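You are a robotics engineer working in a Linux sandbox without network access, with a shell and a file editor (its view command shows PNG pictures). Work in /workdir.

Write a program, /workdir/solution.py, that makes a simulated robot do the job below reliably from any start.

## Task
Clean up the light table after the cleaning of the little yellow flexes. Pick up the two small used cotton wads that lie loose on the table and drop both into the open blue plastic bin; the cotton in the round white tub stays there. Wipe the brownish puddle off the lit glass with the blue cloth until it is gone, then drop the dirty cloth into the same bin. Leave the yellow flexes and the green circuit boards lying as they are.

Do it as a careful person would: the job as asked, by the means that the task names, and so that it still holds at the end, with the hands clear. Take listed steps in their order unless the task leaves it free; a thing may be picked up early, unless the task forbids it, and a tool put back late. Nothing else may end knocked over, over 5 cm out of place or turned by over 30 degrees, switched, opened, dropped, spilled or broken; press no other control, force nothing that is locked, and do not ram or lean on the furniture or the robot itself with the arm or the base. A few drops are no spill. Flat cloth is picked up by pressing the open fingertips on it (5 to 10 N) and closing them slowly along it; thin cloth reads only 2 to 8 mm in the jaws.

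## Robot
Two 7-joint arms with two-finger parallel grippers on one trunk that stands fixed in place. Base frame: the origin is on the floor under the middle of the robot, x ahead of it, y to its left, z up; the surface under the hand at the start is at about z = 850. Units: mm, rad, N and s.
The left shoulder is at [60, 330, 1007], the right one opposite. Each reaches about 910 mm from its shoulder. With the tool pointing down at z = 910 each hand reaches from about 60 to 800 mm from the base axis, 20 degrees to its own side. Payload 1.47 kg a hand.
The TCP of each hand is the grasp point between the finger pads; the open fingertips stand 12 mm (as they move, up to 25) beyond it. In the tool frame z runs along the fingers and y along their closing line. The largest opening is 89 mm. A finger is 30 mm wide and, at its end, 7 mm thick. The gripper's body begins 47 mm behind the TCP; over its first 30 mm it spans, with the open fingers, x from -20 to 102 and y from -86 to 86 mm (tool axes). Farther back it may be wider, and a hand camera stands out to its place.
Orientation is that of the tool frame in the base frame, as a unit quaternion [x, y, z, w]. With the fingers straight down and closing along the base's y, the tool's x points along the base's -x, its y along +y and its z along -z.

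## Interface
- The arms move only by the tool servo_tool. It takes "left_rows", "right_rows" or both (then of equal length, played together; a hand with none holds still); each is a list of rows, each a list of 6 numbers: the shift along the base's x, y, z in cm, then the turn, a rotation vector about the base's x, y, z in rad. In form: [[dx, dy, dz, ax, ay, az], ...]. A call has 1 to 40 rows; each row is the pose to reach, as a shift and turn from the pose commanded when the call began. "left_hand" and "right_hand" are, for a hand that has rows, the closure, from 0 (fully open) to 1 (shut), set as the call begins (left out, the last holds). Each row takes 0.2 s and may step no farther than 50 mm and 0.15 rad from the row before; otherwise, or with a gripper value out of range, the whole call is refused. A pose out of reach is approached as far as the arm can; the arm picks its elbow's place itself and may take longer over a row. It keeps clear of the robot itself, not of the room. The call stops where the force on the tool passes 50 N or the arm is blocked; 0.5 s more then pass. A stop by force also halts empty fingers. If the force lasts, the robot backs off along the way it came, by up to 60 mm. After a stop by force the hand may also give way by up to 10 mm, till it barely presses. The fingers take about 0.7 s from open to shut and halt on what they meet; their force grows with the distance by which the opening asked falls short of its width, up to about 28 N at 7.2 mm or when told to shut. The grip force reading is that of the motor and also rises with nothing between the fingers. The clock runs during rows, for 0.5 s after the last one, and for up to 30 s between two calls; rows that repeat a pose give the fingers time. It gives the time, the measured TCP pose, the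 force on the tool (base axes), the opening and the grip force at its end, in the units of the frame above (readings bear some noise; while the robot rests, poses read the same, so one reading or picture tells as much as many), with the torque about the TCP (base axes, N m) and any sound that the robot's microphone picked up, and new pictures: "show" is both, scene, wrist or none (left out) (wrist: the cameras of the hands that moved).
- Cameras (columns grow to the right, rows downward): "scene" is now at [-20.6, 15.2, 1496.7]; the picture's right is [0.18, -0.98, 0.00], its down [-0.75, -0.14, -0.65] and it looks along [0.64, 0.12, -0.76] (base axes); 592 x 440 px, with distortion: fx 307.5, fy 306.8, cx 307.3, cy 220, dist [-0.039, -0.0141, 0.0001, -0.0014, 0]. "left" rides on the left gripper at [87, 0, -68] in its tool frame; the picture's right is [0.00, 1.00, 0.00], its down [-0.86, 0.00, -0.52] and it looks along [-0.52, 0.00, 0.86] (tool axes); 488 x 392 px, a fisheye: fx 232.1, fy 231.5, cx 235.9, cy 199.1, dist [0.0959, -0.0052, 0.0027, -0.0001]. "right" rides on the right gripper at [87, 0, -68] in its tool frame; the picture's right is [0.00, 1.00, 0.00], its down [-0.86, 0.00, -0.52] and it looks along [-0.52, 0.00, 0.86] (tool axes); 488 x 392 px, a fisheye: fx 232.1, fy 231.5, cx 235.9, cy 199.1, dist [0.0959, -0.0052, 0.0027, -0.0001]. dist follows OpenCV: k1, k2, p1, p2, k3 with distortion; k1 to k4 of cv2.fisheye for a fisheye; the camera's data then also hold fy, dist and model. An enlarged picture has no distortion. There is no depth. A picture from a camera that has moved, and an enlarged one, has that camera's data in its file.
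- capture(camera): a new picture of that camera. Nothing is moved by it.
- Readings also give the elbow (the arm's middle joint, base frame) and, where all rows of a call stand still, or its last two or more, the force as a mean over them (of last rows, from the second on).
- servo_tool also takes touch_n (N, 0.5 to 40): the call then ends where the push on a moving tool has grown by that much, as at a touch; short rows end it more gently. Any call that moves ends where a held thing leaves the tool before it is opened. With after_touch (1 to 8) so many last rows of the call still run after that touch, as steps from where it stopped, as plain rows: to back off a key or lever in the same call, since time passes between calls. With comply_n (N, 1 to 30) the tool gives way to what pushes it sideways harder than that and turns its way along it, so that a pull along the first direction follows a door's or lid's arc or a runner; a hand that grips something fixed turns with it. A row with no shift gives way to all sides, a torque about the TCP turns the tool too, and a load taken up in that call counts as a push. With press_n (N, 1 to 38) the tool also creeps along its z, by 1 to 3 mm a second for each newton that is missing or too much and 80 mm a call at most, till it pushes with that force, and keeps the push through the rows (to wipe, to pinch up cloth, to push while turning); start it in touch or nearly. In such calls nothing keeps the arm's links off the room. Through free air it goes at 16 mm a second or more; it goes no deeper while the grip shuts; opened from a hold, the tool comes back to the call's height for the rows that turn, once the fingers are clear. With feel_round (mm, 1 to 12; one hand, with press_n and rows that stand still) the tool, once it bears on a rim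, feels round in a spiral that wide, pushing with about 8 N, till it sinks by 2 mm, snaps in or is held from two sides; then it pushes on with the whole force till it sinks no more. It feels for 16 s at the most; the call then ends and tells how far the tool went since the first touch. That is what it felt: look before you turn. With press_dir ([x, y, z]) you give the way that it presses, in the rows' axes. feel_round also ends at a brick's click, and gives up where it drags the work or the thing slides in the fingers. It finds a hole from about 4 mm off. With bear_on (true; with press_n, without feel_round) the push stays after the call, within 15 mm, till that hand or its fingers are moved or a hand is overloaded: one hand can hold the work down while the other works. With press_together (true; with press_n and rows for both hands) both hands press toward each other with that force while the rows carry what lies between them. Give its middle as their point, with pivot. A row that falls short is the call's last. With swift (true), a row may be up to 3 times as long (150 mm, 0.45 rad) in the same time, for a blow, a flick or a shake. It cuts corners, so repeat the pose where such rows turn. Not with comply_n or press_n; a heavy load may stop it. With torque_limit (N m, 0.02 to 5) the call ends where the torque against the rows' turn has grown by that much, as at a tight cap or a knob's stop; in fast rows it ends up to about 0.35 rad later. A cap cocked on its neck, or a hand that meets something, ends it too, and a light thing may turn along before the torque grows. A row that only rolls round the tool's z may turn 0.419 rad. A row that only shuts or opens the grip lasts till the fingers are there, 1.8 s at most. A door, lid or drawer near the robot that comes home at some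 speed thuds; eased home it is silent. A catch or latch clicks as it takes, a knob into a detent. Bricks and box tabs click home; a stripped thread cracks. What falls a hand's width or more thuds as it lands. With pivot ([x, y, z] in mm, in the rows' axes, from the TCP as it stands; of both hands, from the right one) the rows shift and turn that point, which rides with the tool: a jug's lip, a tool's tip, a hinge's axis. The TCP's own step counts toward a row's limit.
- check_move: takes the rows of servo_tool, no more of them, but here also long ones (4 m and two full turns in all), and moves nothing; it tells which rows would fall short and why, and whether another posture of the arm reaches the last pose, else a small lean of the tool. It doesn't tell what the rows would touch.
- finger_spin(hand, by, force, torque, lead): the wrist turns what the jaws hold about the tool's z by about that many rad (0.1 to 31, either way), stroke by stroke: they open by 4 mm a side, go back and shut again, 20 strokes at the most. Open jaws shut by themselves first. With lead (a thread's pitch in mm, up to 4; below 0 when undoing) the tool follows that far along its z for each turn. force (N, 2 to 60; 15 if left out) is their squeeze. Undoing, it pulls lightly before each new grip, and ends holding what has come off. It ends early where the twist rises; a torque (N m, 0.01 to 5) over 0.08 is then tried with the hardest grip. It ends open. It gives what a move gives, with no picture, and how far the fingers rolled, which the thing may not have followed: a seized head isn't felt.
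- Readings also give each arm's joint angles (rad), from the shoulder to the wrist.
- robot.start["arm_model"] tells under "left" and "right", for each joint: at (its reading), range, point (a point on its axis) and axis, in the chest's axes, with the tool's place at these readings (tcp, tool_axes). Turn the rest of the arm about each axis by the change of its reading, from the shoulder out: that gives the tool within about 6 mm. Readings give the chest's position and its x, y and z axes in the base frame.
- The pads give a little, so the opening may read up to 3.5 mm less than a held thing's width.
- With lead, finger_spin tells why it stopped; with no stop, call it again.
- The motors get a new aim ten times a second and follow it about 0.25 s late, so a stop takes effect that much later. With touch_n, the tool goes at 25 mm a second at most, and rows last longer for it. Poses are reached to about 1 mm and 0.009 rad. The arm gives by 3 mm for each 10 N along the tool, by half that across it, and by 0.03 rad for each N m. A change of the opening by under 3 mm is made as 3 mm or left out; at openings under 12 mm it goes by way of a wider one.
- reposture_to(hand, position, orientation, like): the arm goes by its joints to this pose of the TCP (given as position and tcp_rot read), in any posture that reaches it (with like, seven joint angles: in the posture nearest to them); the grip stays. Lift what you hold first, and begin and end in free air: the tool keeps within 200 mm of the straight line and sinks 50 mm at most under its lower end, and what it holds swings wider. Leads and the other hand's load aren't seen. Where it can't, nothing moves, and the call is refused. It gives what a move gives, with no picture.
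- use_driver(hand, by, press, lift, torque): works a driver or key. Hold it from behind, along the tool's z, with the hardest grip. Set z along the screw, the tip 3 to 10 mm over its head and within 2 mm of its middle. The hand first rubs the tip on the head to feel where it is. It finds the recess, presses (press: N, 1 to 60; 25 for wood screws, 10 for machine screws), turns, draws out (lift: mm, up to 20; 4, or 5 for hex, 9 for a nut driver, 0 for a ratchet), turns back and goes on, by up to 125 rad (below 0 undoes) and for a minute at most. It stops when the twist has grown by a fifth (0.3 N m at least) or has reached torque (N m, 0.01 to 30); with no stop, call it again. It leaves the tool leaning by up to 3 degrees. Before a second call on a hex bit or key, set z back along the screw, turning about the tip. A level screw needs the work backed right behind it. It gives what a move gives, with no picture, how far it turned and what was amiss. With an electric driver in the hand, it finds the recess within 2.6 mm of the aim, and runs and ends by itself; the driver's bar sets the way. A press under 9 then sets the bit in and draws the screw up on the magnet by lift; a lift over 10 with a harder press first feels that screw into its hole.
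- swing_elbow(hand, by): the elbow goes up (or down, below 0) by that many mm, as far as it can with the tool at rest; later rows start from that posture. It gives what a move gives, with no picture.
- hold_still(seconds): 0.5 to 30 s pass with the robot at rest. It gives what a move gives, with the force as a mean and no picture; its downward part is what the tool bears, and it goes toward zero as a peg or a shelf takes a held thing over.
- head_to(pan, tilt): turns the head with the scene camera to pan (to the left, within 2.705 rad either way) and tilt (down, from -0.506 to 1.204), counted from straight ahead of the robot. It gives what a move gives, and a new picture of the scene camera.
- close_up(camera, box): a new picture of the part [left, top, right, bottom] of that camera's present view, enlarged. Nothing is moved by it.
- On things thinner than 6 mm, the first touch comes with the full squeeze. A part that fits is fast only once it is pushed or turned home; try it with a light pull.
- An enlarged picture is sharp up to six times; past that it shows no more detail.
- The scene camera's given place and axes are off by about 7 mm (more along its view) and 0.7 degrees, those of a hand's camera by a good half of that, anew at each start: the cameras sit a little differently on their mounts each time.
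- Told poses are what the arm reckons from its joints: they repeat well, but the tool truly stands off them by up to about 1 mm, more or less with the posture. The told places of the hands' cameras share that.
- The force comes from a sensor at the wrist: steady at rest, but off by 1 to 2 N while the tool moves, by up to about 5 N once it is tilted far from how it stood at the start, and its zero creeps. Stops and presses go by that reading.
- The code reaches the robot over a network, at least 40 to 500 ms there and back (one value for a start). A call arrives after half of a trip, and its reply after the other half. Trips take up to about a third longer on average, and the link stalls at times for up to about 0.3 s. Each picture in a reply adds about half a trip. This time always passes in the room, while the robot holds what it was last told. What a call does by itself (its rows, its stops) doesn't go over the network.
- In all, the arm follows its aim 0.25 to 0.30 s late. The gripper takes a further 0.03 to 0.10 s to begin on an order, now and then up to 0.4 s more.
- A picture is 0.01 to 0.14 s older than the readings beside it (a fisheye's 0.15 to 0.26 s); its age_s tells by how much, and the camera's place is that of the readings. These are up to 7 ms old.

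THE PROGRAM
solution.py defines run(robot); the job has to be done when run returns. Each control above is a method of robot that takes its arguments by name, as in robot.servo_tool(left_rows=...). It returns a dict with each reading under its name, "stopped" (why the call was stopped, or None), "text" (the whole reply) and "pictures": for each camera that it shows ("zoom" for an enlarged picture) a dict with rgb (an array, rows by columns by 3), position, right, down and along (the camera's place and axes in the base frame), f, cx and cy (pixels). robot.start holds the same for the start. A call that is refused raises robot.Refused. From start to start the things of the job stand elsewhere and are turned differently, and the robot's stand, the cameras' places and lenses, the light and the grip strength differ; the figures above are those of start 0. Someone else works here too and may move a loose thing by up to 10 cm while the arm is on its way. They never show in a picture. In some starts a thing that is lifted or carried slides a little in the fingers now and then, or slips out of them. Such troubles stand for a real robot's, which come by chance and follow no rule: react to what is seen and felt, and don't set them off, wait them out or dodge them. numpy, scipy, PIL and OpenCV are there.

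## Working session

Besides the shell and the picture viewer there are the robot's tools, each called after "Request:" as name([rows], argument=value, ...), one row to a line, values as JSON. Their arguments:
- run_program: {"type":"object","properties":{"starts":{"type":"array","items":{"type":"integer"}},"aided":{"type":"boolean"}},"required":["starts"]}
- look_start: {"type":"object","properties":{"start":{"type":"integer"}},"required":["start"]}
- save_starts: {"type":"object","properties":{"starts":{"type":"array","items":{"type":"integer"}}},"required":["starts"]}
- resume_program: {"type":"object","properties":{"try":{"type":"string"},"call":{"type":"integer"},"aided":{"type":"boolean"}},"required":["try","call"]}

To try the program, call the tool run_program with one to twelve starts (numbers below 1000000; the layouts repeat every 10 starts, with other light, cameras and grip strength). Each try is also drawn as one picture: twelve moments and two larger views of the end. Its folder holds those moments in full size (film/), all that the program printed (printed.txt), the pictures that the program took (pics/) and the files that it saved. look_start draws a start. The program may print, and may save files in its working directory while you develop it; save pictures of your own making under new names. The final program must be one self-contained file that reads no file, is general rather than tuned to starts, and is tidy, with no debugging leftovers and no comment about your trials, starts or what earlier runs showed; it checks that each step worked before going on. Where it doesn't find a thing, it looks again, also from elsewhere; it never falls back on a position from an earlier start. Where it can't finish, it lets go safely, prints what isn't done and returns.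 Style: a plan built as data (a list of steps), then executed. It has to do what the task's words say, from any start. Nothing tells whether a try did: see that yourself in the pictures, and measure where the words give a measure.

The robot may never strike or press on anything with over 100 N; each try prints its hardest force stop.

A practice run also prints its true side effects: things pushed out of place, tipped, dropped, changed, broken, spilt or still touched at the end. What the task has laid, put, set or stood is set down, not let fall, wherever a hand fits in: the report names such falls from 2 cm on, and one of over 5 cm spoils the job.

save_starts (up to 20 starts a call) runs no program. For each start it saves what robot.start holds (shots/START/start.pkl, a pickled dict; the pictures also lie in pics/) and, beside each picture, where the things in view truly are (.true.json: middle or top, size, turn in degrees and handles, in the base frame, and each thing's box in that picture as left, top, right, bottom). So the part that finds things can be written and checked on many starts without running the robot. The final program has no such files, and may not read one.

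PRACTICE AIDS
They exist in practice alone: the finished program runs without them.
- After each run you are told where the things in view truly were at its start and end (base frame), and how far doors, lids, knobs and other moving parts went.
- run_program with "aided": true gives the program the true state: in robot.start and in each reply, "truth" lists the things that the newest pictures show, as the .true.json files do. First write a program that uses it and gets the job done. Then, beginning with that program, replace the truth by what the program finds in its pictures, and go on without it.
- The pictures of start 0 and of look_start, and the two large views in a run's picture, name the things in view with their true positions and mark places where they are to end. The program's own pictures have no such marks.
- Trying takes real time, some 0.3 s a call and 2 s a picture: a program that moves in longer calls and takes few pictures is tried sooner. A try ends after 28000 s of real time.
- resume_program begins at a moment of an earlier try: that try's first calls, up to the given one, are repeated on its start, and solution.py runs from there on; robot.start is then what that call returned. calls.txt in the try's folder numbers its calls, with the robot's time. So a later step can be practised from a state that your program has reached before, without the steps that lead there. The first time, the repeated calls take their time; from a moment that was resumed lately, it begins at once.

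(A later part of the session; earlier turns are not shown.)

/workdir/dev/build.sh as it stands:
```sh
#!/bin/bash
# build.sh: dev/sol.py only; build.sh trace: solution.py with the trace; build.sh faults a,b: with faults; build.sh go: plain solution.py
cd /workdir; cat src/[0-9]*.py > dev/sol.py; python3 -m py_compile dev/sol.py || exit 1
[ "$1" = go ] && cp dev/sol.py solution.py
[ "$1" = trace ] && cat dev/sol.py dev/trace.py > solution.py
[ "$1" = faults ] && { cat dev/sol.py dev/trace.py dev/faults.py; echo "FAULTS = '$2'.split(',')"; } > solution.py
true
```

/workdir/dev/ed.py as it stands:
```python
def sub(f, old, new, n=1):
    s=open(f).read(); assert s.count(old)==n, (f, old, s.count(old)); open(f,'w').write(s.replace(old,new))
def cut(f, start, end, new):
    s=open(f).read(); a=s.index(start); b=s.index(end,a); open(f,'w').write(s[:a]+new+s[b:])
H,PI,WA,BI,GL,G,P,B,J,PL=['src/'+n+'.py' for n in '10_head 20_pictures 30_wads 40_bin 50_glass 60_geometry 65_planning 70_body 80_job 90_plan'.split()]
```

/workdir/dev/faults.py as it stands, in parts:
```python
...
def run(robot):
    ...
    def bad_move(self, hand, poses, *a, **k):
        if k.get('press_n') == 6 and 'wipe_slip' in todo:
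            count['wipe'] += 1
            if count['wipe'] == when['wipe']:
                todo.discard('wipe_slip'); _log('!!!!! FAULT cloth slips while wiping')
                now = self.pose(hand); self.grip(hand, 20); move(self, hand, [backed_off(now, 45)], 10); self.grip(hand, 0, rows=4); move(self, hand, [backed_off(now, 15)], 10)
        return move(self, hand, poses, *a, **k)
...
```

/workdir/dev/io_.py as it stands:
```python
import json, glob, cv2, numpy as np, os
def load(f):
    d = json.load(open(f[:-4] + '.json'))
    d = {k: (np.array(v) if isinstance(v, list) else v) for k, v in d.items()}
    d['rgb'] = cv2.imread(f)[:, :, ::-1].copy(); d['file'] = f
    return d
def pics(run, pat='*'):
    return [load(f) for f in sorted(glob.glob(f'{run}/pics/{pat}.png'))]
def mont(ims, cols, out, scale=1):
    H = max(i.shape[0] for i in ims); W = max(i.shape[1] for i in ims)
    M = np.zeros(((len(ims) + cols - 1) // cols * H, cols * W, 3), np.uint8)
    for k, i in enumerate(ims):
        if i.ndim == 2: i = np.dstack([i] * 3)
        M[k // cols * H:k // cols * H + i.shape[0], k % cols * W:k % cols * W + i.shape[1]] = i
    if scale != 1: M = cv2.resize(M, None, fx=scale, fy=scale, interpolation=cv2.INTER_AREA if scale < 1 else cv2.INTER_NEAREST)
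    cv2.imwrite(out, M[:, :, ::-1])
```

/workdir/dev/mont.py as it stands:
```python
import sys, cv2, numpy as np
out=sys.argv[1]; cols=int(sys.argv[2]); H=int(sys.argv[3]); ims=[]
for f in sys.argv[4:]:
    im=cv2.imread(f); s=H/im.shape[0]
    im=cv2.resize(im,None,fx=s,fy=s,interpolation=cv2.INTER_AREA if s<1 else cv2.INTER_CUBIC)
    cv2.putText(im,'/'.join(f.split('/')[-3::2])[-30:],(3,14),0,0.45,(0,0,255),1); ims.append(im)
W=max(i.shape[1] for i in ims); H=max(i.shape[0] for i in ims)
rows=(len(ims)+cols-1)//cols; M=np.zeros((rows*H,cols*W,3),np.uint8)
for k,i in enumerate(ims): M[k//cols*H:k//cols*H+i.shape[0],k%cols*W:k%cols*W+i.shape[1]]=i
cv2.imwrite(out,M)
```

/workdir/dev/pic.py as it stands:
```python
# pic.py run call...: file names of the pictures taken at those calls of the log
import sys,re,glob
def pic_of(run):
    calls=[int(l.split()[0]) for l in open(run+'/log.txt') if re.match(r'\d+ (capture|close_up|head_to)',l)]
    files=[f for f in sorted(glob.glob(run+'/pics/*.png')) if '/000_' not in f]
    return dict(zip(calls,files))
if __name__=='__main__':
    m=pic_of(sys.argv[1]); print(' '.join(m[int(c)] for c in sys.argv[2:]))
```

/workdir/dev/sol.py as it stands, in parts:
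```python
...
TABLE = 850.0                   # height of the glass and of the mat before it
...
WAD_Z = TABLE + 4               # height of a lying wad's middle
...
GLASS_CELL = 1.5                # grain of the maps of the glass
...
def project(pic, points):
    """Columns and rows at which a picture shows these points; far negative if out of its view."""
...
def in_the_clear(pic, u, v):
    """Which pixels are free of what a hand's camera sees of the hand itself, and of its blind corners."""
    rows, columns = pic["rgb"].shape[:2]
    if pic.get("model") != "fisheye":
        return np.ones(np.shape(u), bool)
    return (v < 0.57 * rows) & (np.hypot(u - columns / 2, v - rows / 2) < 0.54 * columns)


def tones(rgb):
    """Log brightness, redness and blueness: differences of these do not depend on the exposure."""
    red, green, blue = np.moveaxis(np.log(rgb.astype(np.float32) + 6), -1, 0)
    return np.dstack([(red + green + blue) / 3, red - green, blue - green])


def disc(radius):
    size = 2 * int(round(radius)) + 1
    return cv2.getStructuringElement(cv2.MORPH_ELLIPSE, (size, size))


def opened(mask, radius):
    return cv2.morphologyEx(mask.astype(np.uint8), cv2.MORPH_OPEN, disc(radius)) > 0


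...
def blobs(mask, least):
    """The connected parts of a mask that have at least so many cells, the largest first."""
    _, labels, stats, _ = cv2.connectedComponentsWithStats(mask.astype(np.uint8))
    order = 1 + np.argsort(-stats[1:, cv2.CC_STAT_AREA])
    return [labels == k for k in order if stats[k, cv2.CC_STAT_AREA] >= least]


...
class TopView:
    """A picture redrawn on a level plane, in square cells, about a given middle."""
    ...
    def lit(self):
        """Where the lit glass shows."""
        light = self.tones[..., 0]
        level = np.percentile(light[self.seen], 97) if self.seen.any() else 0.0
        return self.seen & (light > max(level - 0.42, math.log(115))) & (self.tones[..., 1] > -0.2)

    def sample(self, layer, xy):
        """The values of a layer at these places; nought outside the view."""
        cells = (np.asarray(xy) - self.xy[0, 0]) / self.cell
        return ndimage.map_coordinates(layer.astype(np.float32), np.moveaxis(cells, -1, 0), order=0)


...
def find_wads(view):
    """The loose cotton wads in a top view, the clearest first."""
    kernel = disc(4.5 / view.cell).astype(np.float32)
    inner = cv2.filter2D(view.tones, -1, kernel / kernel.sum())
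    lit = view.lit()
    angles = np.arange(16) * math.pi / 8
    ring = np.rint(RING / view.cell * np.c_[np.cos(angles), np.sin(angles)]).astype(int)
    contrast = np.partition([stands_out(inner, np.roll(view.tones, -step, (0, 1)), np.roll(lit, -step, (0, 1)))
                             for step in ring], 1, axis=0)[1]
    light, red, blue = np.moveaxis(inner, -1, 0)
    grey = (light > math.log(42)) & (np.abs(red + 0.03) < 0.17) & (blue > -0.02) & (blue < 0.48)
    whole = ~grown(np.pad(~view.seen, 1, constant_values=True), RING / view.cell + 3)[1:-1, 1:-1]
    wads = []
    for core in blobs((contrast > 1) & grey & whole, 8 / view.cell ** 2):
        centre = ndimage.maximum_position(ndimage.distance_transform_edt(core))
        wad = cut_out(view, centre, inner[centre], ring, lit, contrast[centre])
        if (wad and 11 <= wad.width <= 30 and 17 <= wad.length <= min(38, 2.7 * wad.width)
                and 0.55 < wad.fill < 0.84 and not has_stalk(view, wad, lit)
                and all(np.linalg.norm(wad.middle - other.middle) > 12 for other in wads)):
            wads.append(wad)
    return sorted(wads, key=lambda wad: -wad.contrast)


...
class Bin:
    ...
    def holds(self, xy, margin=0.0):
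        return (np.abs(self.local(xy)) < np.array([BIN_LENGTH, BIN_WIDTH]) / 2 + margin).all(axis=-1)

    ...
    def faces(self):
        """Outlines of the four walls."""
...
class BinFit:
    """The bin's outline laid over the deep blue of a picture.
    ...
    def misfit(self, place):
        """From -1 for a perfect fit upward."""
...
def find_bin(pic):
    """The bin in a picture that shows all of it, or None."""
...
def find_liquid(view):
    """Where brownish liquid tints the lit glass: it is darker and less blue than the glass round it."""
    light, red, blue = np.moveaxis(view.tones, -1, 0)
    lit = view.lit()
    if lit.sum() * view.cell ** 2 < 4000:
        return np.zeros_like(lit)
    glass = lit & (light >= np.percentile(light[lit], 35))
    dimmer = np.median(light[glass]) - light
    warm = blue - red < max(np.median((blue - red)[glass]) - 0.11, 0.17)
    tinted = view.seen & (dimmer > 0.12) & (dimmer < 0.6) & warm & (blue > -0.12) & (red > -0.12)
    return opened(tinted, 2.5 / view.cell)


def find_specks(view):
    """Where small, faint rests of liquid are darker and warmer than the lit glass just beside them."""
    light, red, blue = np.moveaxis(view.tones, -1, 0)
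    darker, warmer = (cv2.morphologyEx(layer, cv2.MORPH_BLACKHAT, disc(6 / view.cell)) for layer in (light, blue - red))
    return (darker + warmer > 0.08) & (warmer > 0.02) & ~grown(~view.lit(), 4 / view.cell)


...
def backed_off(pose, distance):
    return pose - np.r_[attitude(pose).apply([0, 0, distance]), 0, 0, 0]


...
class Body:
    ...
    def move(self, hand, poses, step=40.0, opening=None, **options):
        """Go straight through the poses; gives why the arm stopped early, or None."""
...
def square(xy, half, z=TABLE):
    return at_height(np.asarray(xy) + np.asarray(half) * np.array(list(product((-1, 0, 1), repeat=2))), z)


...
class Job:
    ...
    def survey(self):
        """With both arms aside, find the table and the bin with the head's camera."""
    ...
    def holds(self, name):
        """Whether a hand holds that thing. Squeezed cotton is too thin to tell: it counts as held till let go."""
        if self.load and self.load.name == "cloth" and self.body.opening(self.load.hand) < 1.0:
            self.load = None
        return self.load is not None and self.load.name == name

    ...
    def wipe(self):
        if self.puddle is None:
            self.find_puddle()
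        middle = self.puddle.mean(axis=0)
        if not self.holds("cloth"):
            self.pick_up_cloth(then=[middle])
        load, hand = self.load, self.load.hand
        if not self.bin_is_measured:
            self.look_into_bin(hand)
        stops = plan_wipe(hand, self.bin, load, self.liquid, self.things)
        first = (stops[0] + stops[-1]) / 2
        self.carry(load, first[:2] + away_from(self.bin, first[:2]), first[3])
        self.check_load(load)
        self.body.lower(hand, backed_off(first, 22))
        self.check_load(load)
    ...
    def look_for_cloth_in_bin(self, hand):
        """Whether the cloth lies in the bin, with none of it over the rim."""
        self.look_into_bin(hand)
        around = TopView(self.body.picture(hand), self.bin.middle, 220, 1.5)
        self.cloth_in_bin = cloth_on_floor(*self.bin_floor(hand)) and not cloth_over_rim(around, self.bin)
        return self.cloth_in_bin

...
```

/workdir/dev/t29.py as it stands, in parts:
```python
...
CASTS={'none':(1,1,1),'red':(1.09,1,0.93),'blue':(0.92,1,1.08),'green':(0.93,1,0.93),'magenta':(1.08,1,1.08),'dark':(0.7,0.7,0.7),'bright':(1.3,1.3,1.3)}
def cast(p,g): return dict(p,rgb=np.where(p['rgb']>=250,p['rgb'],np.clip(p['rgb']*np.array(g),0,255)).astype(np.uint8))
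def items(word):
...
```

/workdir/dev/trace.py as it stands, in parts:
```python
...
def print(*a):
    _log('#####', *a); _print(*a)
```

```bash
cd /workdir && cat > dev/e36.py <<'E'
import sys; sys.path.insert(0,'dev')
from ed import *
sub(WA,"grey = (light > math.log(42)) & (np.abs(red + 0.03) < 0.17) & (blue > -0.02) & (blue < 0.48)","grey = (light > math.log(32)) & (np.abs(red + 0.05) < 0.24) & (blue > -0.04) & (blue < 0.5)")
E
python3 dev/e36.py; dev/build.sh; (python3 dev/t29.py wad > view/o1.txt; cat view/o1.txt); python3 - <<'E'
import pickle
R=pickle.load(open('/workdir/view/wadtones.pkl','rb'))
print(sorted((r[3],r[4]) for r in R if r[0]=='top')[:16])
E
ls dev/*.py | tr '\n' ' '; cat dev/t7.py | head -60
```

```text
wad 177
none 0 []
red 0 []
blue 28 ['023_start25/pics/062_zoom.png', '023_start25/pics/065_zoom.png', '024_start106/pics/063_zoom.png', '024_start106/pics/066_zoom.png', '025_start43/pics/065_zoom.png', '025_start43/pics/067_zoom.png', '025_start43/pics/077_zoom.png']
green 20 ['025_start43/pics/065_zoom.png', '025_start43/pics/067_zoom.png', '025_start43/pics/077_zoom.png', '025_start43/pics/080_zoom.png', '025_start43/pics/091_zoom.png', '025_start43/pics/093_zoom.png', '025_start43/pics/121_zoom.png']
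magenta 0 []
dark 45 ['023_start21/pics/056_zoom.png', '023_start21/pics/059_zoom.png', '023_start22/pics/058_zoom.png', '023_start22/pics/060_zoom.png', '023_start23/pics/059_zoom.png', '023_start27/pics/058_zoom.png', '023_start27/pics/060_zoom.png']
bright 0 []
[(1.1, 'runs/018_start25/pics/015_zoom.png'), (1.1, 'runs/025_start40/pics/018_zoom.png'), (1.1, 'runs/027_start50/pics/033_zoom.png'), (1.2, 'runs/012_start7/pics/067_zoom.png'), (1.2, 'runs/018_start30/pics/014_zoom.png'), (1.2, 'runs/023_start25/pics/020_zoom.png'), (1.3, 'runs/012_start5/pics/014_zoom.png'), (1.3, 'runs/012_start8/pics/007_zoom.png'), (1.3, 'runs/018_start27/pics/020_zoom.png'), (1.3, 'runs/025_start47/pics/018_zoom.png'), (1.3, 'runs/026_start40/pics/017_zoom.png'), (1.4, 'runs/012_start2/pics/011_zoom.png'), (1.4, 'runs/012_start2/pics/013_zoom.png'), (1.4, 'runs/012_start7/pics/009_zoom.png'), (1.4, 'runs/016_start0/pics/013_zoom.png'), (1.4, 'runs/016_start5/pics/016_zoom.png')]
dev/cam.py dev/e30.py dev/e31.py dev/e32.py dev/e33.py dev/e34.py dev/e35.py dev/e36.py dev/ed.py dev/exp_arm.py dev/exp_stuck.py dev/exp_stuck2.py dev/exp_stuck3.py dev/faults.py dev/io_.py dev/lib0.py dev/mont.py dev/pic.py dev/sol.py dev/summ.py dev/t1.py dev/t10.py dev/t11.py dev/t12.py dev/t13.py dev/t14.py dev/t15.py dev/t16.py dev/t17.py dev/t18.py dev/t19.py dev/t2.py dev/t20.py dev/t21.py dev/t22.py dev/t23.py dev/t24.py dev/t25.py dev/t26.py dev/t27.py dev/t28.py dev/t29.py dev/t3.py dev/t30.py dev/t4.py dev/t5.py dev/t6.py dev/t7.py dev/t7z.py dev/t8.py dev/t9.py dev/trace.py # all wad detections in the pictures of some runs, labelled by the truth in the logs
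import sys; sys.path.insert(0,'/workdir/dev')
from io_ import *; from pic import *; import sol, math, re, pickle
from sol import *
from multiprocessing import Pool
def views(p):
    if p.get('model')=='fisheye':
        c=p['position'][:2]+p['along'][:2]*150
        yield TopView(p,c,260,1.0,WAD_Z)
    elif 'zoom' in p['file']:
        t=(WAD_Z-p['position'][2])/p['along'][2]
        if t<0: return
        c=(p['position']+t*p['along'])[:2]; half=t*p['rgb'].shape[1]/2/p['f']
        if p['position'][2]>1400: yield TopView(p,c,(220,270),1.0,WAD_Z)
        elif half<120: yield TopView(p,c,75,0.5,WAD_Z)
def job(a):
    f,places,b=a; p=load(f); out=[]
    for v in views(p):
        for w in find_wads(v):
            if b.holds(w.middle,5) or w.middle[0]<200: continue
            d=min(np.linalg.norm(w.middle-q) for q in places)
            crop=TopView(p,w.middle,40,0.8,WAD_Z).rgb
            out.append((d<(32 if p['position'][2]>1400 else 14),f,w,crop,'head' if p['position'][2]>1400 else 'zoom' if 'zoom' in f else 'fish'))
    return out
if __name__=='__main__':
    jobs=[]
    for run in sys.argv[1:]:
        places=[np.array(eval(m)[:2]) for m in re.findall(r'TRUTH (?:used )?cotton wad (\[.*?\])',open(run+'/log.txt').read()) if eval(m)[2]<862]
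        m=re.search(r'TRUTH parts bin (\[.*?\]) (\S+)',open(run+'/log.txt').read()); b=Bin(*eval(m[1])[:2],math.radians(float(m[2])-90))
        jobs+=[(f,places,b) for f in pic_of(run).values() if 'scene' not in f]
    R=sum(Pool(8).map(job,jobs),[])
    pickle.dump(R,open('/workdir/view/wads.pkl','wb'))
    for ok in (True,False):
        for kind in ('head','fish','zoom'):
            W=[r[2] for r in R if r[0]==ok and r[4]==kind]
            if W: print(ok,kind,len(W),*(f"{n} {np.percentile([getattr(w,n) for w in W],[0,10,50,90,100]).round(2)}" for n in ('contrast','width','length','fill')))
    ims=[];seen=[]
    for ok,f,w,crop,kind in sorted(R,key=lambda r:(r[0],-r[2].contrast)):
        key=(ok,f.split('/')[-3],kind,*np.round(w.middle/25))
        if key in seen or ok: continue
        seen.append(key); c=cv2.resize(crop,None,fx=1.3,fy=1.3)
        cv2.putText(c,f"{kind} {w.contrast:.1f} {w.width:.0f}x{w.length:.0f}",(1,10),0,0.38,(255,0,0),1); cv2.putText(c,f"{f.split('start')[1].split('/')[0]} {w.middle.round().astype(int)}",(1,125),0,0.38,(255,0,0),1); ims.append(c)
    print(len(ims)); mont(ims[:66],11,'/workdir/view/a.png')
```

```bash
cd /workdir && cat > dev/t31.py <<'E'
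import sys; sys.path.insert(0,'dev')
from t29 import *
np.set_printoptions(suppress=True,precision=2,linewidth=200)
R=pickle.load(open('view/wadtones.pkl','rb')); rows=[]
for kind,w,t,c,f in R:
    if w=='other' and kind in('top','near'):
        p=load(f); T=cv2.GaussianBlur(tones(p['rgb']),(0,0),2); lv=np.percentile(T[...,0],97); m=T[...,0]>lv-0.3
        X=T[m]; rows.append((kind,lv,np.median(X[:,0]),np.percentile(X[:,1],3),np.median(X[:,1]),np.median(X[:,2]),np.percentile(X[:,2]-X[:,1],97),f))
for kind in('top','near'):
    print(kind,'level light red3 red blue depth97'); print(np.percentile([r[1:7] for r in rows if r[0]==kind],[0,2,10,50,90,98,100],axis=0).T)
print(sorted((round(float(r[3]),2),r[7]) for r in rows)[:6]); print(sorted((round(float(r[1]),2),r[7]) for r in rows)[:6])
E
python3 dev/t31.py; python3 dev/mont.py view/a.png 4 380 runs/018_start25/pics/015_zoom.png runs/025_start40/pics/018_zoom.png runs/027_start50/pics/033_zoom.png runs/012_start7/pics/067_zoom.png
```

```text
top level light red3 red blue depth97
[[ 5.18  5.23  5.27  5.35  5.41  5.45  5.55]
 [ 5.01  5.05  5.08  5.17  5.24  5.29  5.4 ]
 [-0.16 -0.16 -0.15 -0.1  -0.07  0.07  0.07]
 [-0.13 -0.13 -0.13 -0.08 -0.05  0.09  0.09]
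 [ 0.21  0.21  0.28  0.29  0.32  0.32  0.32]
 [ 0.18  0.19  0.37  0.43  0.49  0.5   0.5 ]]
near level light red3 red blue depth97
[[ 5.11  5.13  5.19  5.3   5.38  5.4   5.49]
 [ 4.99  5.01  5.07  5.14  5.24  5.26  5.33]
 [-0.14 -0.14 -0.14 -0.1  -0.07 -0.06 -0.05]
 [-0.13 -0.13 -0.13 -0.08 -0.05 -0.04 -0.03]
 [ 0.26  0.26  0.27  0.3   0.33  0.33  0.33]
 [ 0.35  0.35  0.36  0.42  0.48  0.48  0.48]]
[(-0.16, 'runs/025_start43/pics/077_zoom.png'), (-0.16, 'runs/025_start43/pics/080_zoom.png'), (-0.16, 'runs/025_start43/pics/091_zoom.png'), (-0.16, 'runs/025_start43/pics/093_zoom.png'), (-0.16, 'runs/025_start43/pics/105_zoom.png'), (-0.16, 'runs/025_start43/pics/121_zoom.png')]
[(5.11, 'runs/025_start43/pics/116_zoom.png'), (5.12, 'runs/025_start43/pics/074_zoom.png'), (5.17, 'runs/023_start27/pics/065_zoom.png'), (5.17, 'runs/025_start43/pics/195_zoom.png'), (5.18, 'runs/016_start5/pics/145_zoom.png'), (5.18, 'runs/025_start43/pics/155_zoom.png')]
```

View /workdir/view/a.png

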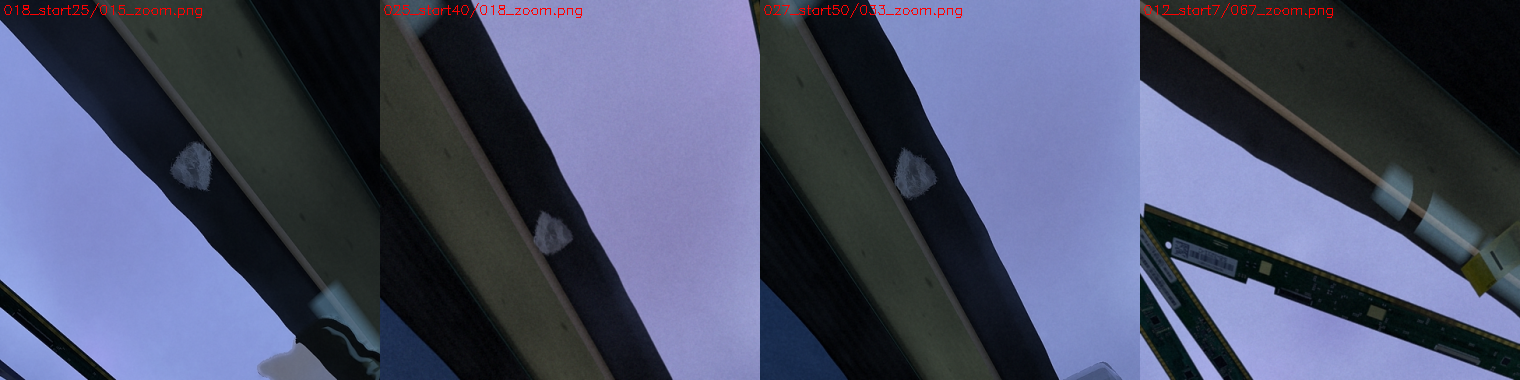

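```bash
cd /workdir && cat > dev/e37.py <<'E'
import sys; sys.path.insert(0,'dev')
from ed import *
sub(PI,"(self.tones[..., 1] > -0.2)","(self.tones[..., 1] > -0.27)")
E
python3 dev/e37.py; dev/build.sh; cat > dev/t32.py <<'E'
import sys; sys.path.insert(0,'dev')
from t29 import *
import sol
np.set_printoptions(suppress=True,precision=2,linewidth=200)
if sys.argv[1]=='wad':
    so=sol.stands_out; out=[]
    for run,f,cam,l,nxt in items('find_wads'):
        g=re.search(r'Wad\(\[ *([-\d.]+) +([-\d.]+) *\]',l)
        if not g or cam[0]!='close_up' or cam[1]=='scene' or float(g[1])>570: continue
        p=load(f)
        if p['position'][2]<1050: continue
        xy=np.array([float(g[1]),float(g[2])]); v=TopView(p,xy,50,0.5,WAD_Z); best=0
        for k in (1,1.1,1.2,1.3,1.4,1.5):
            sol.stands_out=lambda *a: so(*a)/k
            if any(np.linalg.norm(w.middle-xy)<8 for w in find_wads(v)): best=k
            else: break
        out.append((best,f))
    print(sorted(out)[:10]); print(np.unique([o[0] for o in out],return_counts=True))
else:
    rows=[]; seen=set()
    for run,f,cam,l,nxt in items('find_bin'):
        key=(run.split('_')[1],f.split('_')[-1])
        if key in seen: continue
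        seen.add(key); p=load(f); b=find_bin(p)
        if b is None: print('none',f); continue
        fit=BinFit(p); fun=min(fit.misfit(np.r_[b.middle,b.heading,d]) for d in range(-30,31,5))
        drawn=np.zeros(fit.worth.shape,np.uint8)
        for u,v in zip(*project(p,b.faces())):
            if (u>-900).sum()>2: cv2.fillPoly(drawn,[np.rint(np.c_[u,v][u>-900]).astype(np.int32)],1)
        vv,uu=np.indices(drawn.shape); m=(cv2.erode(drawn,disc(4))>0)&in_the_clear(p,uu,vv); T=cv2.GaussianBlur(tones(p['rgb']),(0,0),1.2)[m]; hue=T[:,2]+0.56*T[:,1]
        rows.append((key[1]=='scene.png',fun,np.percentile(hue,10),np.median(hue),np.percentile(T[:,2],10),np.percentile(T[:,2]-T[:,1],10),f))
    for s in(True,False):
        print('head' if s else 'hand', sum(r[0]==s for r in rows),'fun hue10 hue50 blue10 depth10'); print(np.percentile([r[1:6] for r in rows if r[0]==s],[0,5,25,50,75,95,100],axis=0).T)
    print(sorted((round(r[1],2),r[6]) for r in rows)[-5:])
E
(python3 dev/t32.py wad > view/o1.txt & python3 dev/t32.py bin > view/o2.txt; wait); cat view/o1.txt view/o2.txt
```

```text
[(1.2, 'runs/025_start40/pics/018_zoom.png'), (1.2, 'runs/026_start40/pics/017_zoom.png'), (1.5, 'runs/023_start21/pics/019_zoom.png'), (1.5, 'runs/023_start21/pics/023_zoom.png'), (1.5, 'runs/023_start22/pics/019_zoom.png'), (1.5, 'runs/023_start22/pics/024_zoom.png'), (1.5, 'runs/023_start23/pics/019_zoom.png'), (1.5, 'runs/023_start23/pics/023_zoom.png'), (1.5, 'runs/023_start25/pics/020_zoom.png'), (1.5, 'runs/023_start25/pics/023_zoom.png')]
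(array([1.2, 1.5]), array([ 2, 88]))
head 24 fun hue10 hue50 blue10 depth10
[[-0.96 -0.95 -0.94 -0.92 -0.92 -0.89 -0.86]
 [ 0.4   0.4   0.41  0.41  0.43  0.45  0.47]
 [ 0.42  0.43  0.45  0.45  0.47  0.5   0.51]
 [ 0.63  0.64  0.65  0.67  0.73  0.75  0.77]
 [ 0.92  0.98  1.    1.08  1.27  1.35  1.38]]
hand 44 fun hue10 hue50 blue10 depth10
[[-0.98 -0.97 -0.97 -0.96 -0.96 -0.95 -0.93]
 [ 0.36  0.37  0.39  0.41  0.43  0.45  0.48]
 [ 0.43  0.44  0.45  0.48  0.49  0.56  0.58]
 [ 0.62  0.64  0.66  0.73  0.76  0.79  0.8 ]
 [ 0.91  1.09  1.14  1.24  1.3   1.38  1.41]]
[(np.float64(-0.92), 'runs/027_start56/pics/007_scene.png'), (np.float64(-0.91), 'runs/026_start48/pics/008_scene.png'), (np.float64(-0.91), 'runs/027_start50/pics/009_scene.png'), (np.float64(-0.89), 'runs/025_start42/pics/011_scene.png'), (np.float64(-0.86), 'runs/023_start22/pics/011_scene.png')]
```

```bash
cd /workdir && cat dev/t17.py | head -30; cat > dev/t33.py <<'E'
import sys; sys.path.insert(0,'dev')
from t29 import *
CASTS['warm']=(1.2,1,0.95)
def wet(p,middle):
    view = TopView(p, middle, 200, GLASS_CELL)
    off = np.linalg.norm(view.xy - middle, axis=-1)
    wet = (find_liquid(view) & (off < 130)) | (find_specks(view) & (off < 95))
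    hidden=view.sample(view.lit() | wet, square(middle, 25)[:, :2]).mean() < 0.6
    pts=view.xy[np.any([wet & False] + blobs(wet, 25 / GLASS_CELL ** 2), axis=0)]
    return -1 if hidden else int(len(pts)*2.25), pts
print(list(CASTS))
for run,f,cam,l,nxt in items('inspect_glass'):
    y0={0:0,1:50,2:100,3:50,5:100,6:50,7:0,8:50}
    p=load(f); t=(TABLE-p['position'][2])/p['along'][2]; c=(p['position']+t*p['along'])[:2]
    if run not in globals().setdefault('mid',{}): mid[run]=wet(p,c-[25,0])[1].mean(axis=0)
    print(f[5:],mid[run].round(),[wet(cast(p,g),mid[run])[0] for g in CASTS.values()])
E
python3 dev/t33.py 2>&1 | cut -c1-130
```

```text
import sys,re,glob; sys.path.insert(0,'dev')
from io_ import *
from pic import pic_of
from sol import *
def cases():
    for run in sorted(glob.glob('runs/0[0-9][0-9]_*')):
        try: L=open(run+'/log.txt').read().split('\n')
        except Exception: continue
        m=pic_of(run); call=None; mid=None
        for l in L:
            g=re.match(r"(\d+) close_up",l)
            if g: call=int(g[1])
            g=re.search(r'plan_wipe (\[.*\]) \(',l)
            if g and mid is None: mid=np.array(json.loads(g[1]))[:,:2].mean(axis=0)
            if '> inspect_glass None' in l and mid is not None and call in m: yield run,call,m[call],mid
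if __name__=='__main__':
  ims=[]
  for run,call,f,mid in cases():
    v=TopView(load(f),mid,100,1.0); light,red,blue=np.moveaxis(v.tones,-1,0)
    lit=v.lit(); inner=~grown(~lit,4)
    a=cv2.morphologyEx(light,cv2.MORPH_BLACKHAT,disc(6)); b=cv2.morphologyEx(blue-red,cv2.MORPH_BLACKHAT,disc(6))
    near=np.linalg.norm(v.xy-mid,axis=-1)<80
    m=inner&near&(a+b>0.07)
    print(run[5:],call,[(int(p.sum()),round(float(a[p].max()),2),round(float(b[p].max()),2)) for p in blobs(m,4)][:8])
    im=v.rgb.copy(); im[grown(m,3)&~grown(m,2)]=(255,0,0); cv2.putText(im,run[5:],(2,12),0,0.4,(255,255,0)); ims.append(im)
  mont(ims,8,'view/a.png',1)
/workdir/dev/t33.py:15: RuntimeWarning: Mean of empty slice.
  if run not in globals().setdefault('mid',{}): mid[run]=wet(p,c-[25,0])[1].mean(axis=0)
  ret = um.true_divide(
['none', 'red', 'blue', 'green', 'magenta', 'dark', 'bright', 'warm']
023_start21/pics/093_zoom.png [563.  62.] [5370, 5541, 3208, 4630, 5384, 5559, -1, 5926]
023_start21/pics/147_zoom.png [563.  62.] [0, 0, 0, 0, 0, 0, 0, 0]
023_start22/pics/095_zoom.png [563.  56.] [5422, 5789, 5413, 5431, 5418, 5411, 3966, 6003]
023_start22/pics/153_zoom.png [563.  56.] [0, 0, 0, 0, 0, 0, 0, 0]
023_start23/pics/094_zoom.png [nan nan] [-1, -1, -1, -1, -1, -1, -1, -1]
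023_start23/pics/146_zoom.png [nan nan] [-1, -1, -1, -1, -1, -1, -1, -1]
023_start25/pics/154_zoom.png [567. 113.] [5521, 5517, -1, -1, 5517, 5577, 3570, 5946]
023_start25/pics/206_zoom.png [567. 113.] [0, 0, 0, 0, 0, -1, 0, 0]
023_start27/pics/154_zoom.png [555.   6.] [5292, 5332, -1, -1, 5296, 5208, 4455, 5782]
023_start27/pics/209_zoom.png [555.   6.] [0, 0, 0, 0, 0, -1, 0, 0]
023_start28/pics/101_zoom.png [561. -55.] [5166, 5161, -1, -1, 5168, 4315, 5172, 5591]
023_start28/pics/159_zoom.png [561. -55.] [0, 0, 0, 0, 0, 0, 0, 0]
024_start101/pics/094_zoom.png [555.  59.] [5116, 5328, 4803, 5015, 5118, 4846, 4997, 5643]
024_start101/pics/158_zoom.png [555.  59.] [0, 0, 0, 0, 0, 0, 0, 0]
024_start103/pics/107_zoom.png [nan nan] [-1, -1, -1, -1, -1, -1, -1, -1]
024_start103/pics/167_zoom.png [nan nan] [-1, -1, -1, -1, -1, -1, -1, -1]
024_start105/pics/097_zoom.png [561. 103.] [5166, 5593, 4225, 5519, 4250, 8964, 3631, 5888]
024_start105/pics/161_zoom.png [561. 103.] [0, 0, 0, 0, 0, -1, 0, 220]
024_start106/pics/100_zoom.png [nan nan] [-1, -1, -1, -1, -1, -1, -1, -1]
024_start106/pics/164_zoom.png [nan nan] [-1, -1, -1, -1, -1, -1, -1, -1]
024_start106/pics/195_zoom.png [nan nan] [-1, -1, -1, -1, -1, -1, -1, -1]
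024_start110/pics/095_zoom.png [565.  -9.] [5499, 5492, -1, -1, 5503, 5339, 4734, 5717]
024_start110/pics/160_zoom.png [565.  -9.] [0, 0, 0, 0, 0, 0, 0, 31]
024_start118/pics/089_zoom.png [555. -57.] [5143, 5136, -1, -1, 5139, 5109, 3586, 5661]
024_start118/pics/147_zoom.png [555. -57.] [0, 0, 0, 0, 0, 0, 0, 0]
025_start40/pics/161_zoom.png [565.  12.] [5062, 5278, -1, 4779, 5044, 5116, 3237, 5580]
025_start41/pics/182_zoom.png [563.  57.] [5274, 5501, 4214, 5213, 5271, 5071, 4000, 5715]
025_start41/pics/244_zoom.png [563.  57.] [0, 0, 0, 0, 0, 276, 0, 36]
025_start42/pics/139_zoom.png [559.  59.] [5375, 5798, 5325, 5413, 5321, 5546, 4070, 5940]
025_start42/pics/197_zoom.png [559.  59.] [0, 0, 0, 0, 0, -1, 0, 265]
025_start43/pics/216_zoom.png [nan nan] [-1, -1, -1, -1, -1, -1, -1, -1]
025_start45/pics/102_zoom.png [558. 106.] [5433, 5919, 5442, 5438, 5433, 5301, 5197, 5969]
025_start45/pics/159_zoom.png [558. 106.] [0, 0, 0, 0, 0, 6761, 0, 0]
025_start47/pics/129_zoom.png [565.  17.] [5064, 5429, 5049, 5080, 5058, -1, 5069, 5472]
025_start47/pics/188_zoom.png [565.  17.] [0, 0, 0, 0, 0, 0, 0, 0]
026_start40/pics/134_zoom.png [571.  17.] [5082, 5391, 2036, 3696, 5064, 5339, 328, 5555]
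026_start40/pics/222_zoom.png [571.  17.] [245, 283, 247, 243, 245, 366, 211, 357]
026_start40/pics/246_zoom.png [571.  17.] [0, 36, 0, 36, 0, 108, 0, 33]
026_start42/pics/149_zoom.png [558.  58.] [5361, 5773, 5357, 5361, 5357, 5316, 4108, 5937]
026_start42/pics/204_zoom.png [558.  58.] [0, 0, 0, 0, 0, -1, 0, 211]
026_start43/pics/195_zoom.png [nan nan] [-1, -1, -1, -1, -1, -1, -1, -1]
026_start47/pics/129_zoom.png [561.  14.] [5040, 5436, 4999, 5042, 5035, -1, 5035, 5584]
026_start47/pics/214_zoom.png [561.  14.] [45, 49, 45, 47, 45, -1, 45, 47]
026_start47/pics/238_zoom.png [561.  14.] [0, 0, 0, 0, 0, 0, 0, 0]
026_start48/pics/137_zoom.png [561. -57.] [5301, 5411, 4817, 5132, 5298, 5400, 3654, 5816]
026_start48/pics/219_zoom.png [561. -57.] [0, 0, 0, 0, 0, 0, 0, 0]
027_start50/pics/101_zoom.png [558. -11.] [5256, 5458, 3489, 4758, 5253, 5211, 4164, 5789]
027_start51/pics/112_zoom.png [555.  51.] [5535, 5937, 5454, 5526, 5535, 5717, 4065, 6135]
027_start51/pics/232_zoom.png [555.  51.] [0, 0, 0, 0, 0, 0, 0, 0]
027_start53/pics/128_zoom.png [nan nan] [-1, -1, -1, -1, -1, -1, -1, -1]
027_start55/pics/139_zoom.png [567. 107.] [5915, 6219, 5379, 5922, 5919, 10469, 5924, 6223]
027_start56/pics/111_zoom.png [552.  63.] [4738, 4992, 3690, 4533, 4641, 4855, 3370, 5206]
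027_start56/pics/257_zoom.png [552.  63.] [0, 0, 0, 0, 0, 0, 0, 0]
028_start50/pics/089_zoom.png [558. -10.] [5274, 5474, 3773, 4844, 5276, 5375, 3395, 5771]
028_start50/pics/189_zoom.png [558. -10.] [0, 0, 0, 0, 0, 0, 0, 0]
028_start53/pics/098_zoom.png [nan nan] [-1, -1, -1, -1, -1, -1, -1, -1]
028_start53/pics/234_zoom.png [nan nan] [-1, -1, -1, -1, -1, -1, -1, -1]
028_start55/pics/110_zoom.png [569. 108.] [5928, 6275, 5424, 5924, 5924, 6255, 5933, 6275]
028_start55/pics/230_zoom.png [569. 108.] [0, 0, 0, 0, 0, 0, 0, 0]
```

```bash
cd /workdir && cat > dev/t34.py <<'E'
import sys; sys.path.insert(0,'dev')
from t29 import *
import t17
np.set_printoptions(suppress=True,precision=2,linewidth=200)
def firsts():
    for run in sorted(glob.glob('runs/0[1-9][0-9]_*')):
        try: L=open(run+'/log.txt').read()
        except Exception: continue
        g=re.search(r'plan_wipe (\[.*\]) \(',L)
        if not g: continue
        mid=np.array(json.loads(g[1]))[:,:2].mean(axis=0); m=pic_of(run); k=0
        for l in L.split('\n'):
            g=re.match(r"(\d+) close_up",l)
            if g: call=int(g[1])
            if '> inspect_glass None' in l and call in m: yield run,m[call],mid,k; k+=1
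if __name__=='__main__':
  rows=[]
  for run,f,mid,k in firsts():
    if k: continue
    v=TopView(load(f),mid,200,1.5); lit=v.lit(); light=v.tones[...,0]; glass=lit&(light>=np.percentile(light[lit],35)); G=np.median(v.tones[glass],axis=0)
    m=(np.linalg.norm(v.xy-mid,axis=-1)<22)&v.seen; T=v.tones[m]
    rows.append([*G,*np.median(T,axis=0),np.percentile(T[:,1],5),*(np.median(T,axis=0)-G),np.percentile(T[:,1],5)-G[1],np.percentile(T[:,2]-T[:,1],95)-(G[2]-G[1]),G[0]-np.percentile(T[:,0],95)])
  print(len(rows))
  for n,r in zip('Glight Gred Gblue light red blue red5 dlight dred dblue dred5 ddepth95 dimmer5'.split(),np.percentile(rows,[0,5,25,50,75,95,100],axis=0).T): print(n.ljust(9),r)
E
python3 dev/t34.py
```

```text
47
Glight    [4.99 5.03 5.12 5.17 5.2  5.25 5.33]
Gred      [-0.13 -0.12 -0.1  -0.07 -0.06 -0.04  0.1 ]
Gblue     [0.24 0.28 0.31 0.31 0.32 0.34 0.35]
light     [4.57 4.65 4.74 4.78 4.82 4.87 4.97]
red       [-0.06 -0.05 -0.04 -0.01  0.01  0.04  0.16]
blue      [0.07 0.11 0.14 0.15 0.15 0.17 0.18]
red5      [-0.09 -0.07 -0.05 -0.03 -0.01  0.03  0.15]
dlight    [-0.44 -0.42 -0.39 -0.38 -0.38 -0.37 -0.36]
dred      [0.06 0.06 0.06 0.06 0.07 0.08 0.09]
dblue     [-0.19 -0.18 -0.17 -0.17 -0.16 -0.16 -0.14]
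dred5     [-0.01  0.03  0.05  0.05  0.05  0.07  0.07]
ddepth95  [-0.21 -0.21 -0.2  -0.19 -0.18 -0.12 -0.01]
dimmer5   [0.09 0.24 0.35 0.36 0.36 0.4  0.42]
```

```bash
cd /workdir && cat > dev/e38.py <<'E'
import sys; sys.path.insert(0,'dev')
from ed import *
cut(GL,"    dimmer = np.median(light[glass]) - light","    return opened(tinted",'''    glass_light, glass_red, glass_blue = np.median(view.tones[glass], axis=0)
    washed_out = np.median(view.rgb[glass, 2]) > 245
    warm = blue - red < max(glass_blue - glass_red - 0.11, 0.17 if washed_out else -1)
    dimmer = (light < glass_light - 0.12) & (light > glass_light - 0.6)
    tinted = view.seen & dimmer & warm & (blue > -0.12) & (red > min(glass_red - 0.03, -0.12))
''')
E
python3 dev/e38.py; dev/build.sh; cat > dev/t33.py <<'E'
import sys; sys.path.insert(0,'dev')
from t34 import *
CASTS['warm']=(1.2,1,0.95); CASTS['dark']=(0.85,)*3; CASTS['bright']=(1.15,)*3
def wet(p,middle):
    view = TopView(p, middle, 200, GLASS_CELL)
    off = np.linalg.norm(view.xy - middle, axis=-1)
    wet = (find_liquid(view) & (off < 130)) | (find_specks(view) & (off < 95))
    hidden=view.sample(view.lit() | wet, square(middle, 25)[:, :2]).mean() < 0.6
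    pts=view.xy[np.any([wet & False] + blobs(wet, 25 / GLASS_CELL ** 2), axis=0)]
    return -1 if hidden else int(len(pts)*2.25)
print(list(CASTS)); pre=[]; n=0
for run,f,mid,k in firsts():
    p=load(f); r=[wet(cast(p,g),mid) for g in CASTS.values()]
    if k==0: pre.append(r)
    else:
        n+=1
        if any(r): print(f[5:],r)
print(n,'after;',len(pre),'before:'); print(np.percentile(pre,[0,10,50,100],axis=0))
E
python3 dev/t33.py; grep -h -A3 "close_up {'camera': 'scene', 'box'" runs/028_start50/log.txt | head -5; cat > dev/t35.py <<'E'
# the puddle in the head's first enlarged view
import sys; sys.path.insert(0,'dev')
from t34 import *
out=[]
for run,f,mid,k in firsts():
    if k: continue
    m=pic_of(run); last=[g for c,g in sorted(m.items()) if g<f and 'zoom' in g][-1]; p=load(last)
    if p['position'][2]<1400: continue
    v=TopView(p,(640,-10),(220,270),1.0,WAD_Z); B=blobs(find_liquid(v),450)
    out.append((run[5:],[(int(b.sum()),int(np.linalg.norm(v.xy[b].mean(0)-mid))) for b in B]))
print(out)
E
python3 dev/t35.py
```

```text
['none', 'red', 'blue', 'green', 'magenta', 'dark', 'bright', 'warm']
012_start8/pics/122_zoom.png [135, 135, 108, 135, 108, 130, 74, 135]
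023_start23/pics/146_zoom.png [85, 85, 85, 85, 85, 85, 85, 85]
024_start106/pics/164_zoom.png [153, 153, 150, 155, 148, 85, 128, 153]
025_start41/pics/244_zoom.png [0, 0, 0, 0, 0, 27, 0, 0]
025_start45/pics/159_zoom.png [0, 0, 0, 0, 0, 139, 0, 0]
026_start40/pics/222_zoom.png [252, 249, 247, 247, 254, 252, 249, 252]
026_start40/pics/246_zoom.png [0, 36, 0, 38, 0, 40, 0, 29]
026_start42/pics/204_zoom.png [-1, -1, -1, -1, -1, -1, -1, -1]
026_start47/pics/214_zoom.png [51, 54, 51, 56, 51, 49, 54, 54]
41 after; 47 before:
[[4761.  4792.  4326.  4797.  4293.  4855.  3548.  4788. ]
 [5065.  5053.  5058.4 5062.4 5058.  5066.2 5023.  5051. ]
 [5316.  5312.  5325.  5316.  5319.  5319.  5267.  5307. ]
 [5629.  5620.  5634.  5622.  5631.  6115.  5618.  5899. ]]
13 close_up {'camera': 'scene', 'box': [209, 153, 414, 251]}
   > find_wads [Wad([ 526.1 -170.2] c=4.9 21x23), Wad([600.5 147.2] c=3.7 19x31)] (1.2s)
14 t=26.5 servo right n=10 {} p=[ 483. -245. 1031.] [-2.1 -0.   0. ] F=[0.0, 0.1, 0.0] w=0.0 gf=22.6 el=1305 j=[0.0, -0.2, 0.1, 2.0, 0.0, 1.3, -0.9]  
15 close_up {'camera': 'right', 'box': [141, 0, 326, 158]}
--
[('011_start0', [(5364, 10)]), ('012_start1', [(5374, 2)]), ('012_start2', [(5366, 14)]), ('012_start3', [(752, 33)]), ('012_start5', [(5573, 25)]), ('012_start6', [(5147, 11)]), ('012_start7', [(5400, 12)]), ('012_start8', [(5363, 19)]), ('016_start0', [(5357, 10)]), ('016_start5', [(5569, 17)]), ('017_start5', [(5561, 16)]), ('018_start21', [(5299, 5)]), ('018_start23', [(885, 24)]), ('018_start25', [(5430, 22)]), ('018_start26', [(5351, 5)]), ('018_start30', [(5372, 4)]), ('023_start21', [(5275, 5)]), ('023_start22', [(5400, 12)]), ('023_start23', [(902, 20)]), ('023_start25', [(5443, 11)]), ('023_start27', [(5375, 5)]), ('023_start28', [(5446, 20)]), ('024_start101',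 [(5284, 3)]), ('024_start103', [(893, 20)]), ('024_start105', [(5340, 7)]), ('024_start106', [(5160, 5)]), ('024_start110', [(5378, 8)]), ('024_start118', [(5140, 1)]), ('025_start40', [(5474, 27)]), ('025_start41', [(5387, 6)]), ('025_start42', [(5467, 13)]), ('025_start43', [(847, 16)]), ('025_start45', [(5496, 3)]), ('025_start47', [(5487, 21)]), ('026_start40', [(5544, 23)]), ('026_start42', [(5486, 13)]), ('026_start43', [(868, 15)]), ('026_start47', [(5429, 22)]), ('026_start48', [(5468, 17)]), ('027_start50', [(5182, 9)]), ('027_start51', [(5173, 26)]), ('027_start53', [(874, 9)]), ('027_start55', [(5387, 5)]), ('027_start56', [(5308, 11)]), ('028_start50', [(5193, 11)]), ('028_start53', [(874, 9)]), ('028_start55', [(5374, 5)])]
```

```bash
cd /workdir && sed -i 's/Pool(8)/Pool(2)/' dev/t7.py && time python3 dev/t7.py runs/018_start21 runs/023_start27 runs/025_start43 runs/027_start55 runs/028_start53 runs/018_start25 runs/026_start48 runs/025_start42
```

```text
True head 19 contrast [1.56 2.57 3.99 5.   5.07] width [14.86 18.7  20.97 22.13 22.36] length [21.57 22.28 23.   32.34 32.5 ] fill [0.68 0.69 0.72 0.74 0.8 ]
True fish 29 contrast [1.14 1.44 1.63 5.07 7.74] width [11.02 15.57 20.   22.2  24.  ] length [20.   21.   22.39 29.7  31.86] fill [0.67 0.69 0.74 0.78 0.8 ]
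True zoom 27 contrast [1.03 1.09 5.7  6.02 6.11] width [14.13 19.23 21.71 22.7  23.81] length [20.5  21.32 31.29 35.65 36.65] fill [0.67 0.68 0.69 0.74 0.78]
False head 1 contrast [3.78 3.78 3.78 3.78 3.78] width [19.34 19.34 19.34 19.34 19.34] length [30.07 30.07 30.07 30.07 30.07] fill [0.71 0.71 0.71 0.71 0.71]
False fish 32 contrast [1.02 1.11 1.34 2.3  2.69] width [11.09 11.3  12.65 15.9  17.12] length [21.87 22.04 26.93 33.82 37.77] fill [0.61 0.64 0.78 0.83 0.84]
False zoom 2 contrast [1.27 1.3  1.42 1.53 1.56] width [12.22 12.71 14.64 16.57 17.05] length [31.84 32.1  33.15 34.21 34.47] fill [0.57 0.57 0.57 0.58 0.58]
20
real	2m28.995s
user	3m42.469s
sys	0m14.675s
```

View /workdir/view/a.png

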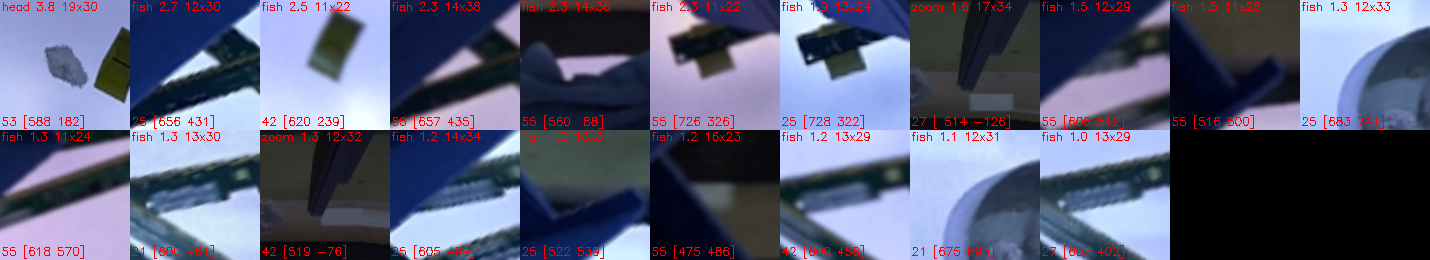

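```bash
cd /workdir && cat > dev/e39.py <<'E'
import sys; sys.path.insert(0,'dev')
from ed import *
sub(WA,"grey = (light > math.log(32)) & (np.abs(red + 0.05) < 0.24) & (blue > -0.04) & (blue < 0.5)","grey = (light > math.log(36)) & (np.abs(red + 0.05) < 0.23) & (blue > 0) & (blue < 0.5)")
E
python3 dev/e39.py; dev/build.sh; cat > dev/t36.py <<'E'
import sys; sys.path.insert(0,'dev')
from t29 import *
from multiprocessing import Pool
CASTS['dark']=(0.85,)*3; del CASTS['bright']
def job(a):
    f,xy=a; p=load(f)
    if p['position'][2]<1050: return []
    if xy is None: xy=(p['position']+(WAD_Z-p['position'][2])/p['along'][2]*p['along'])[:2]; real=False
    else: real=True
    out=[]
    for c,gain in CASTS.items():
        W=find_wads(TopView(cast(p,gain),xy,75,0.5,WAD_Z))
        if real and not any(np.linalg.norm(w.middle-xy)<15 for w in W): out.append(('MISS',c,f))
        out+=[('EXTRA',c,f,w.middle.round(),round(w.contrast,1),round(w.width),round(w.length)) for w in W if not real or np.linalg.norm(w.middle-xy)>15]
    return out
if __name__=='__main__':
    jobs=[]
    for run,f,cam,l,nxt in items('find_wads'):
        if cam[0]!='close_up' or cam[1]=='scene': continue
        g=re.search(r'Wad\(\[ *([-\d.]+) +([-\d.]+) *\]',l)
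        jobs.append((f,np.array([float(g[1]),float(g[2])]) if g else None))
    print(len(jobs),sum(j[1] is None for j in jobs))
    for r in sum(Pool(2).map(job,jobs),[]): print(r)
E
time python3 dev/t36.py | cut -c1-150 | head -50
```

```text
264 13
real	1m36.175s
user	2m53.262s
sys	0m13.333s
```

```bash
cd /workdir && cat > dev/e40.py <<'E'
import sys; sys.path.insert(0,'dev')
from ed import *
sub(J,'''        if not self.holds("cloth"):
            if self.look_for_cloth_in_bin(''','''        if not self.holds("cloth"):
            self.survey()
            if self.look_for_cloth_in_bin(''')
sub('dev/faults.py',"move(self, hand, [backed_off(now, 15)], 10)","move(self, hand, [backed_off(now, 3)], 5, touch_n=4)")
E
python3 dev/e40.py; dev/build.sh faults wad_slip,cloth_slip,wipe_slip,wad_moved,bin_moved; python3 -m pyflakes dev/sol.py 2>&1 | head; awk 'length>120' dev/sol.py | head
```

```text
python3.13: No module named pyflakes
```

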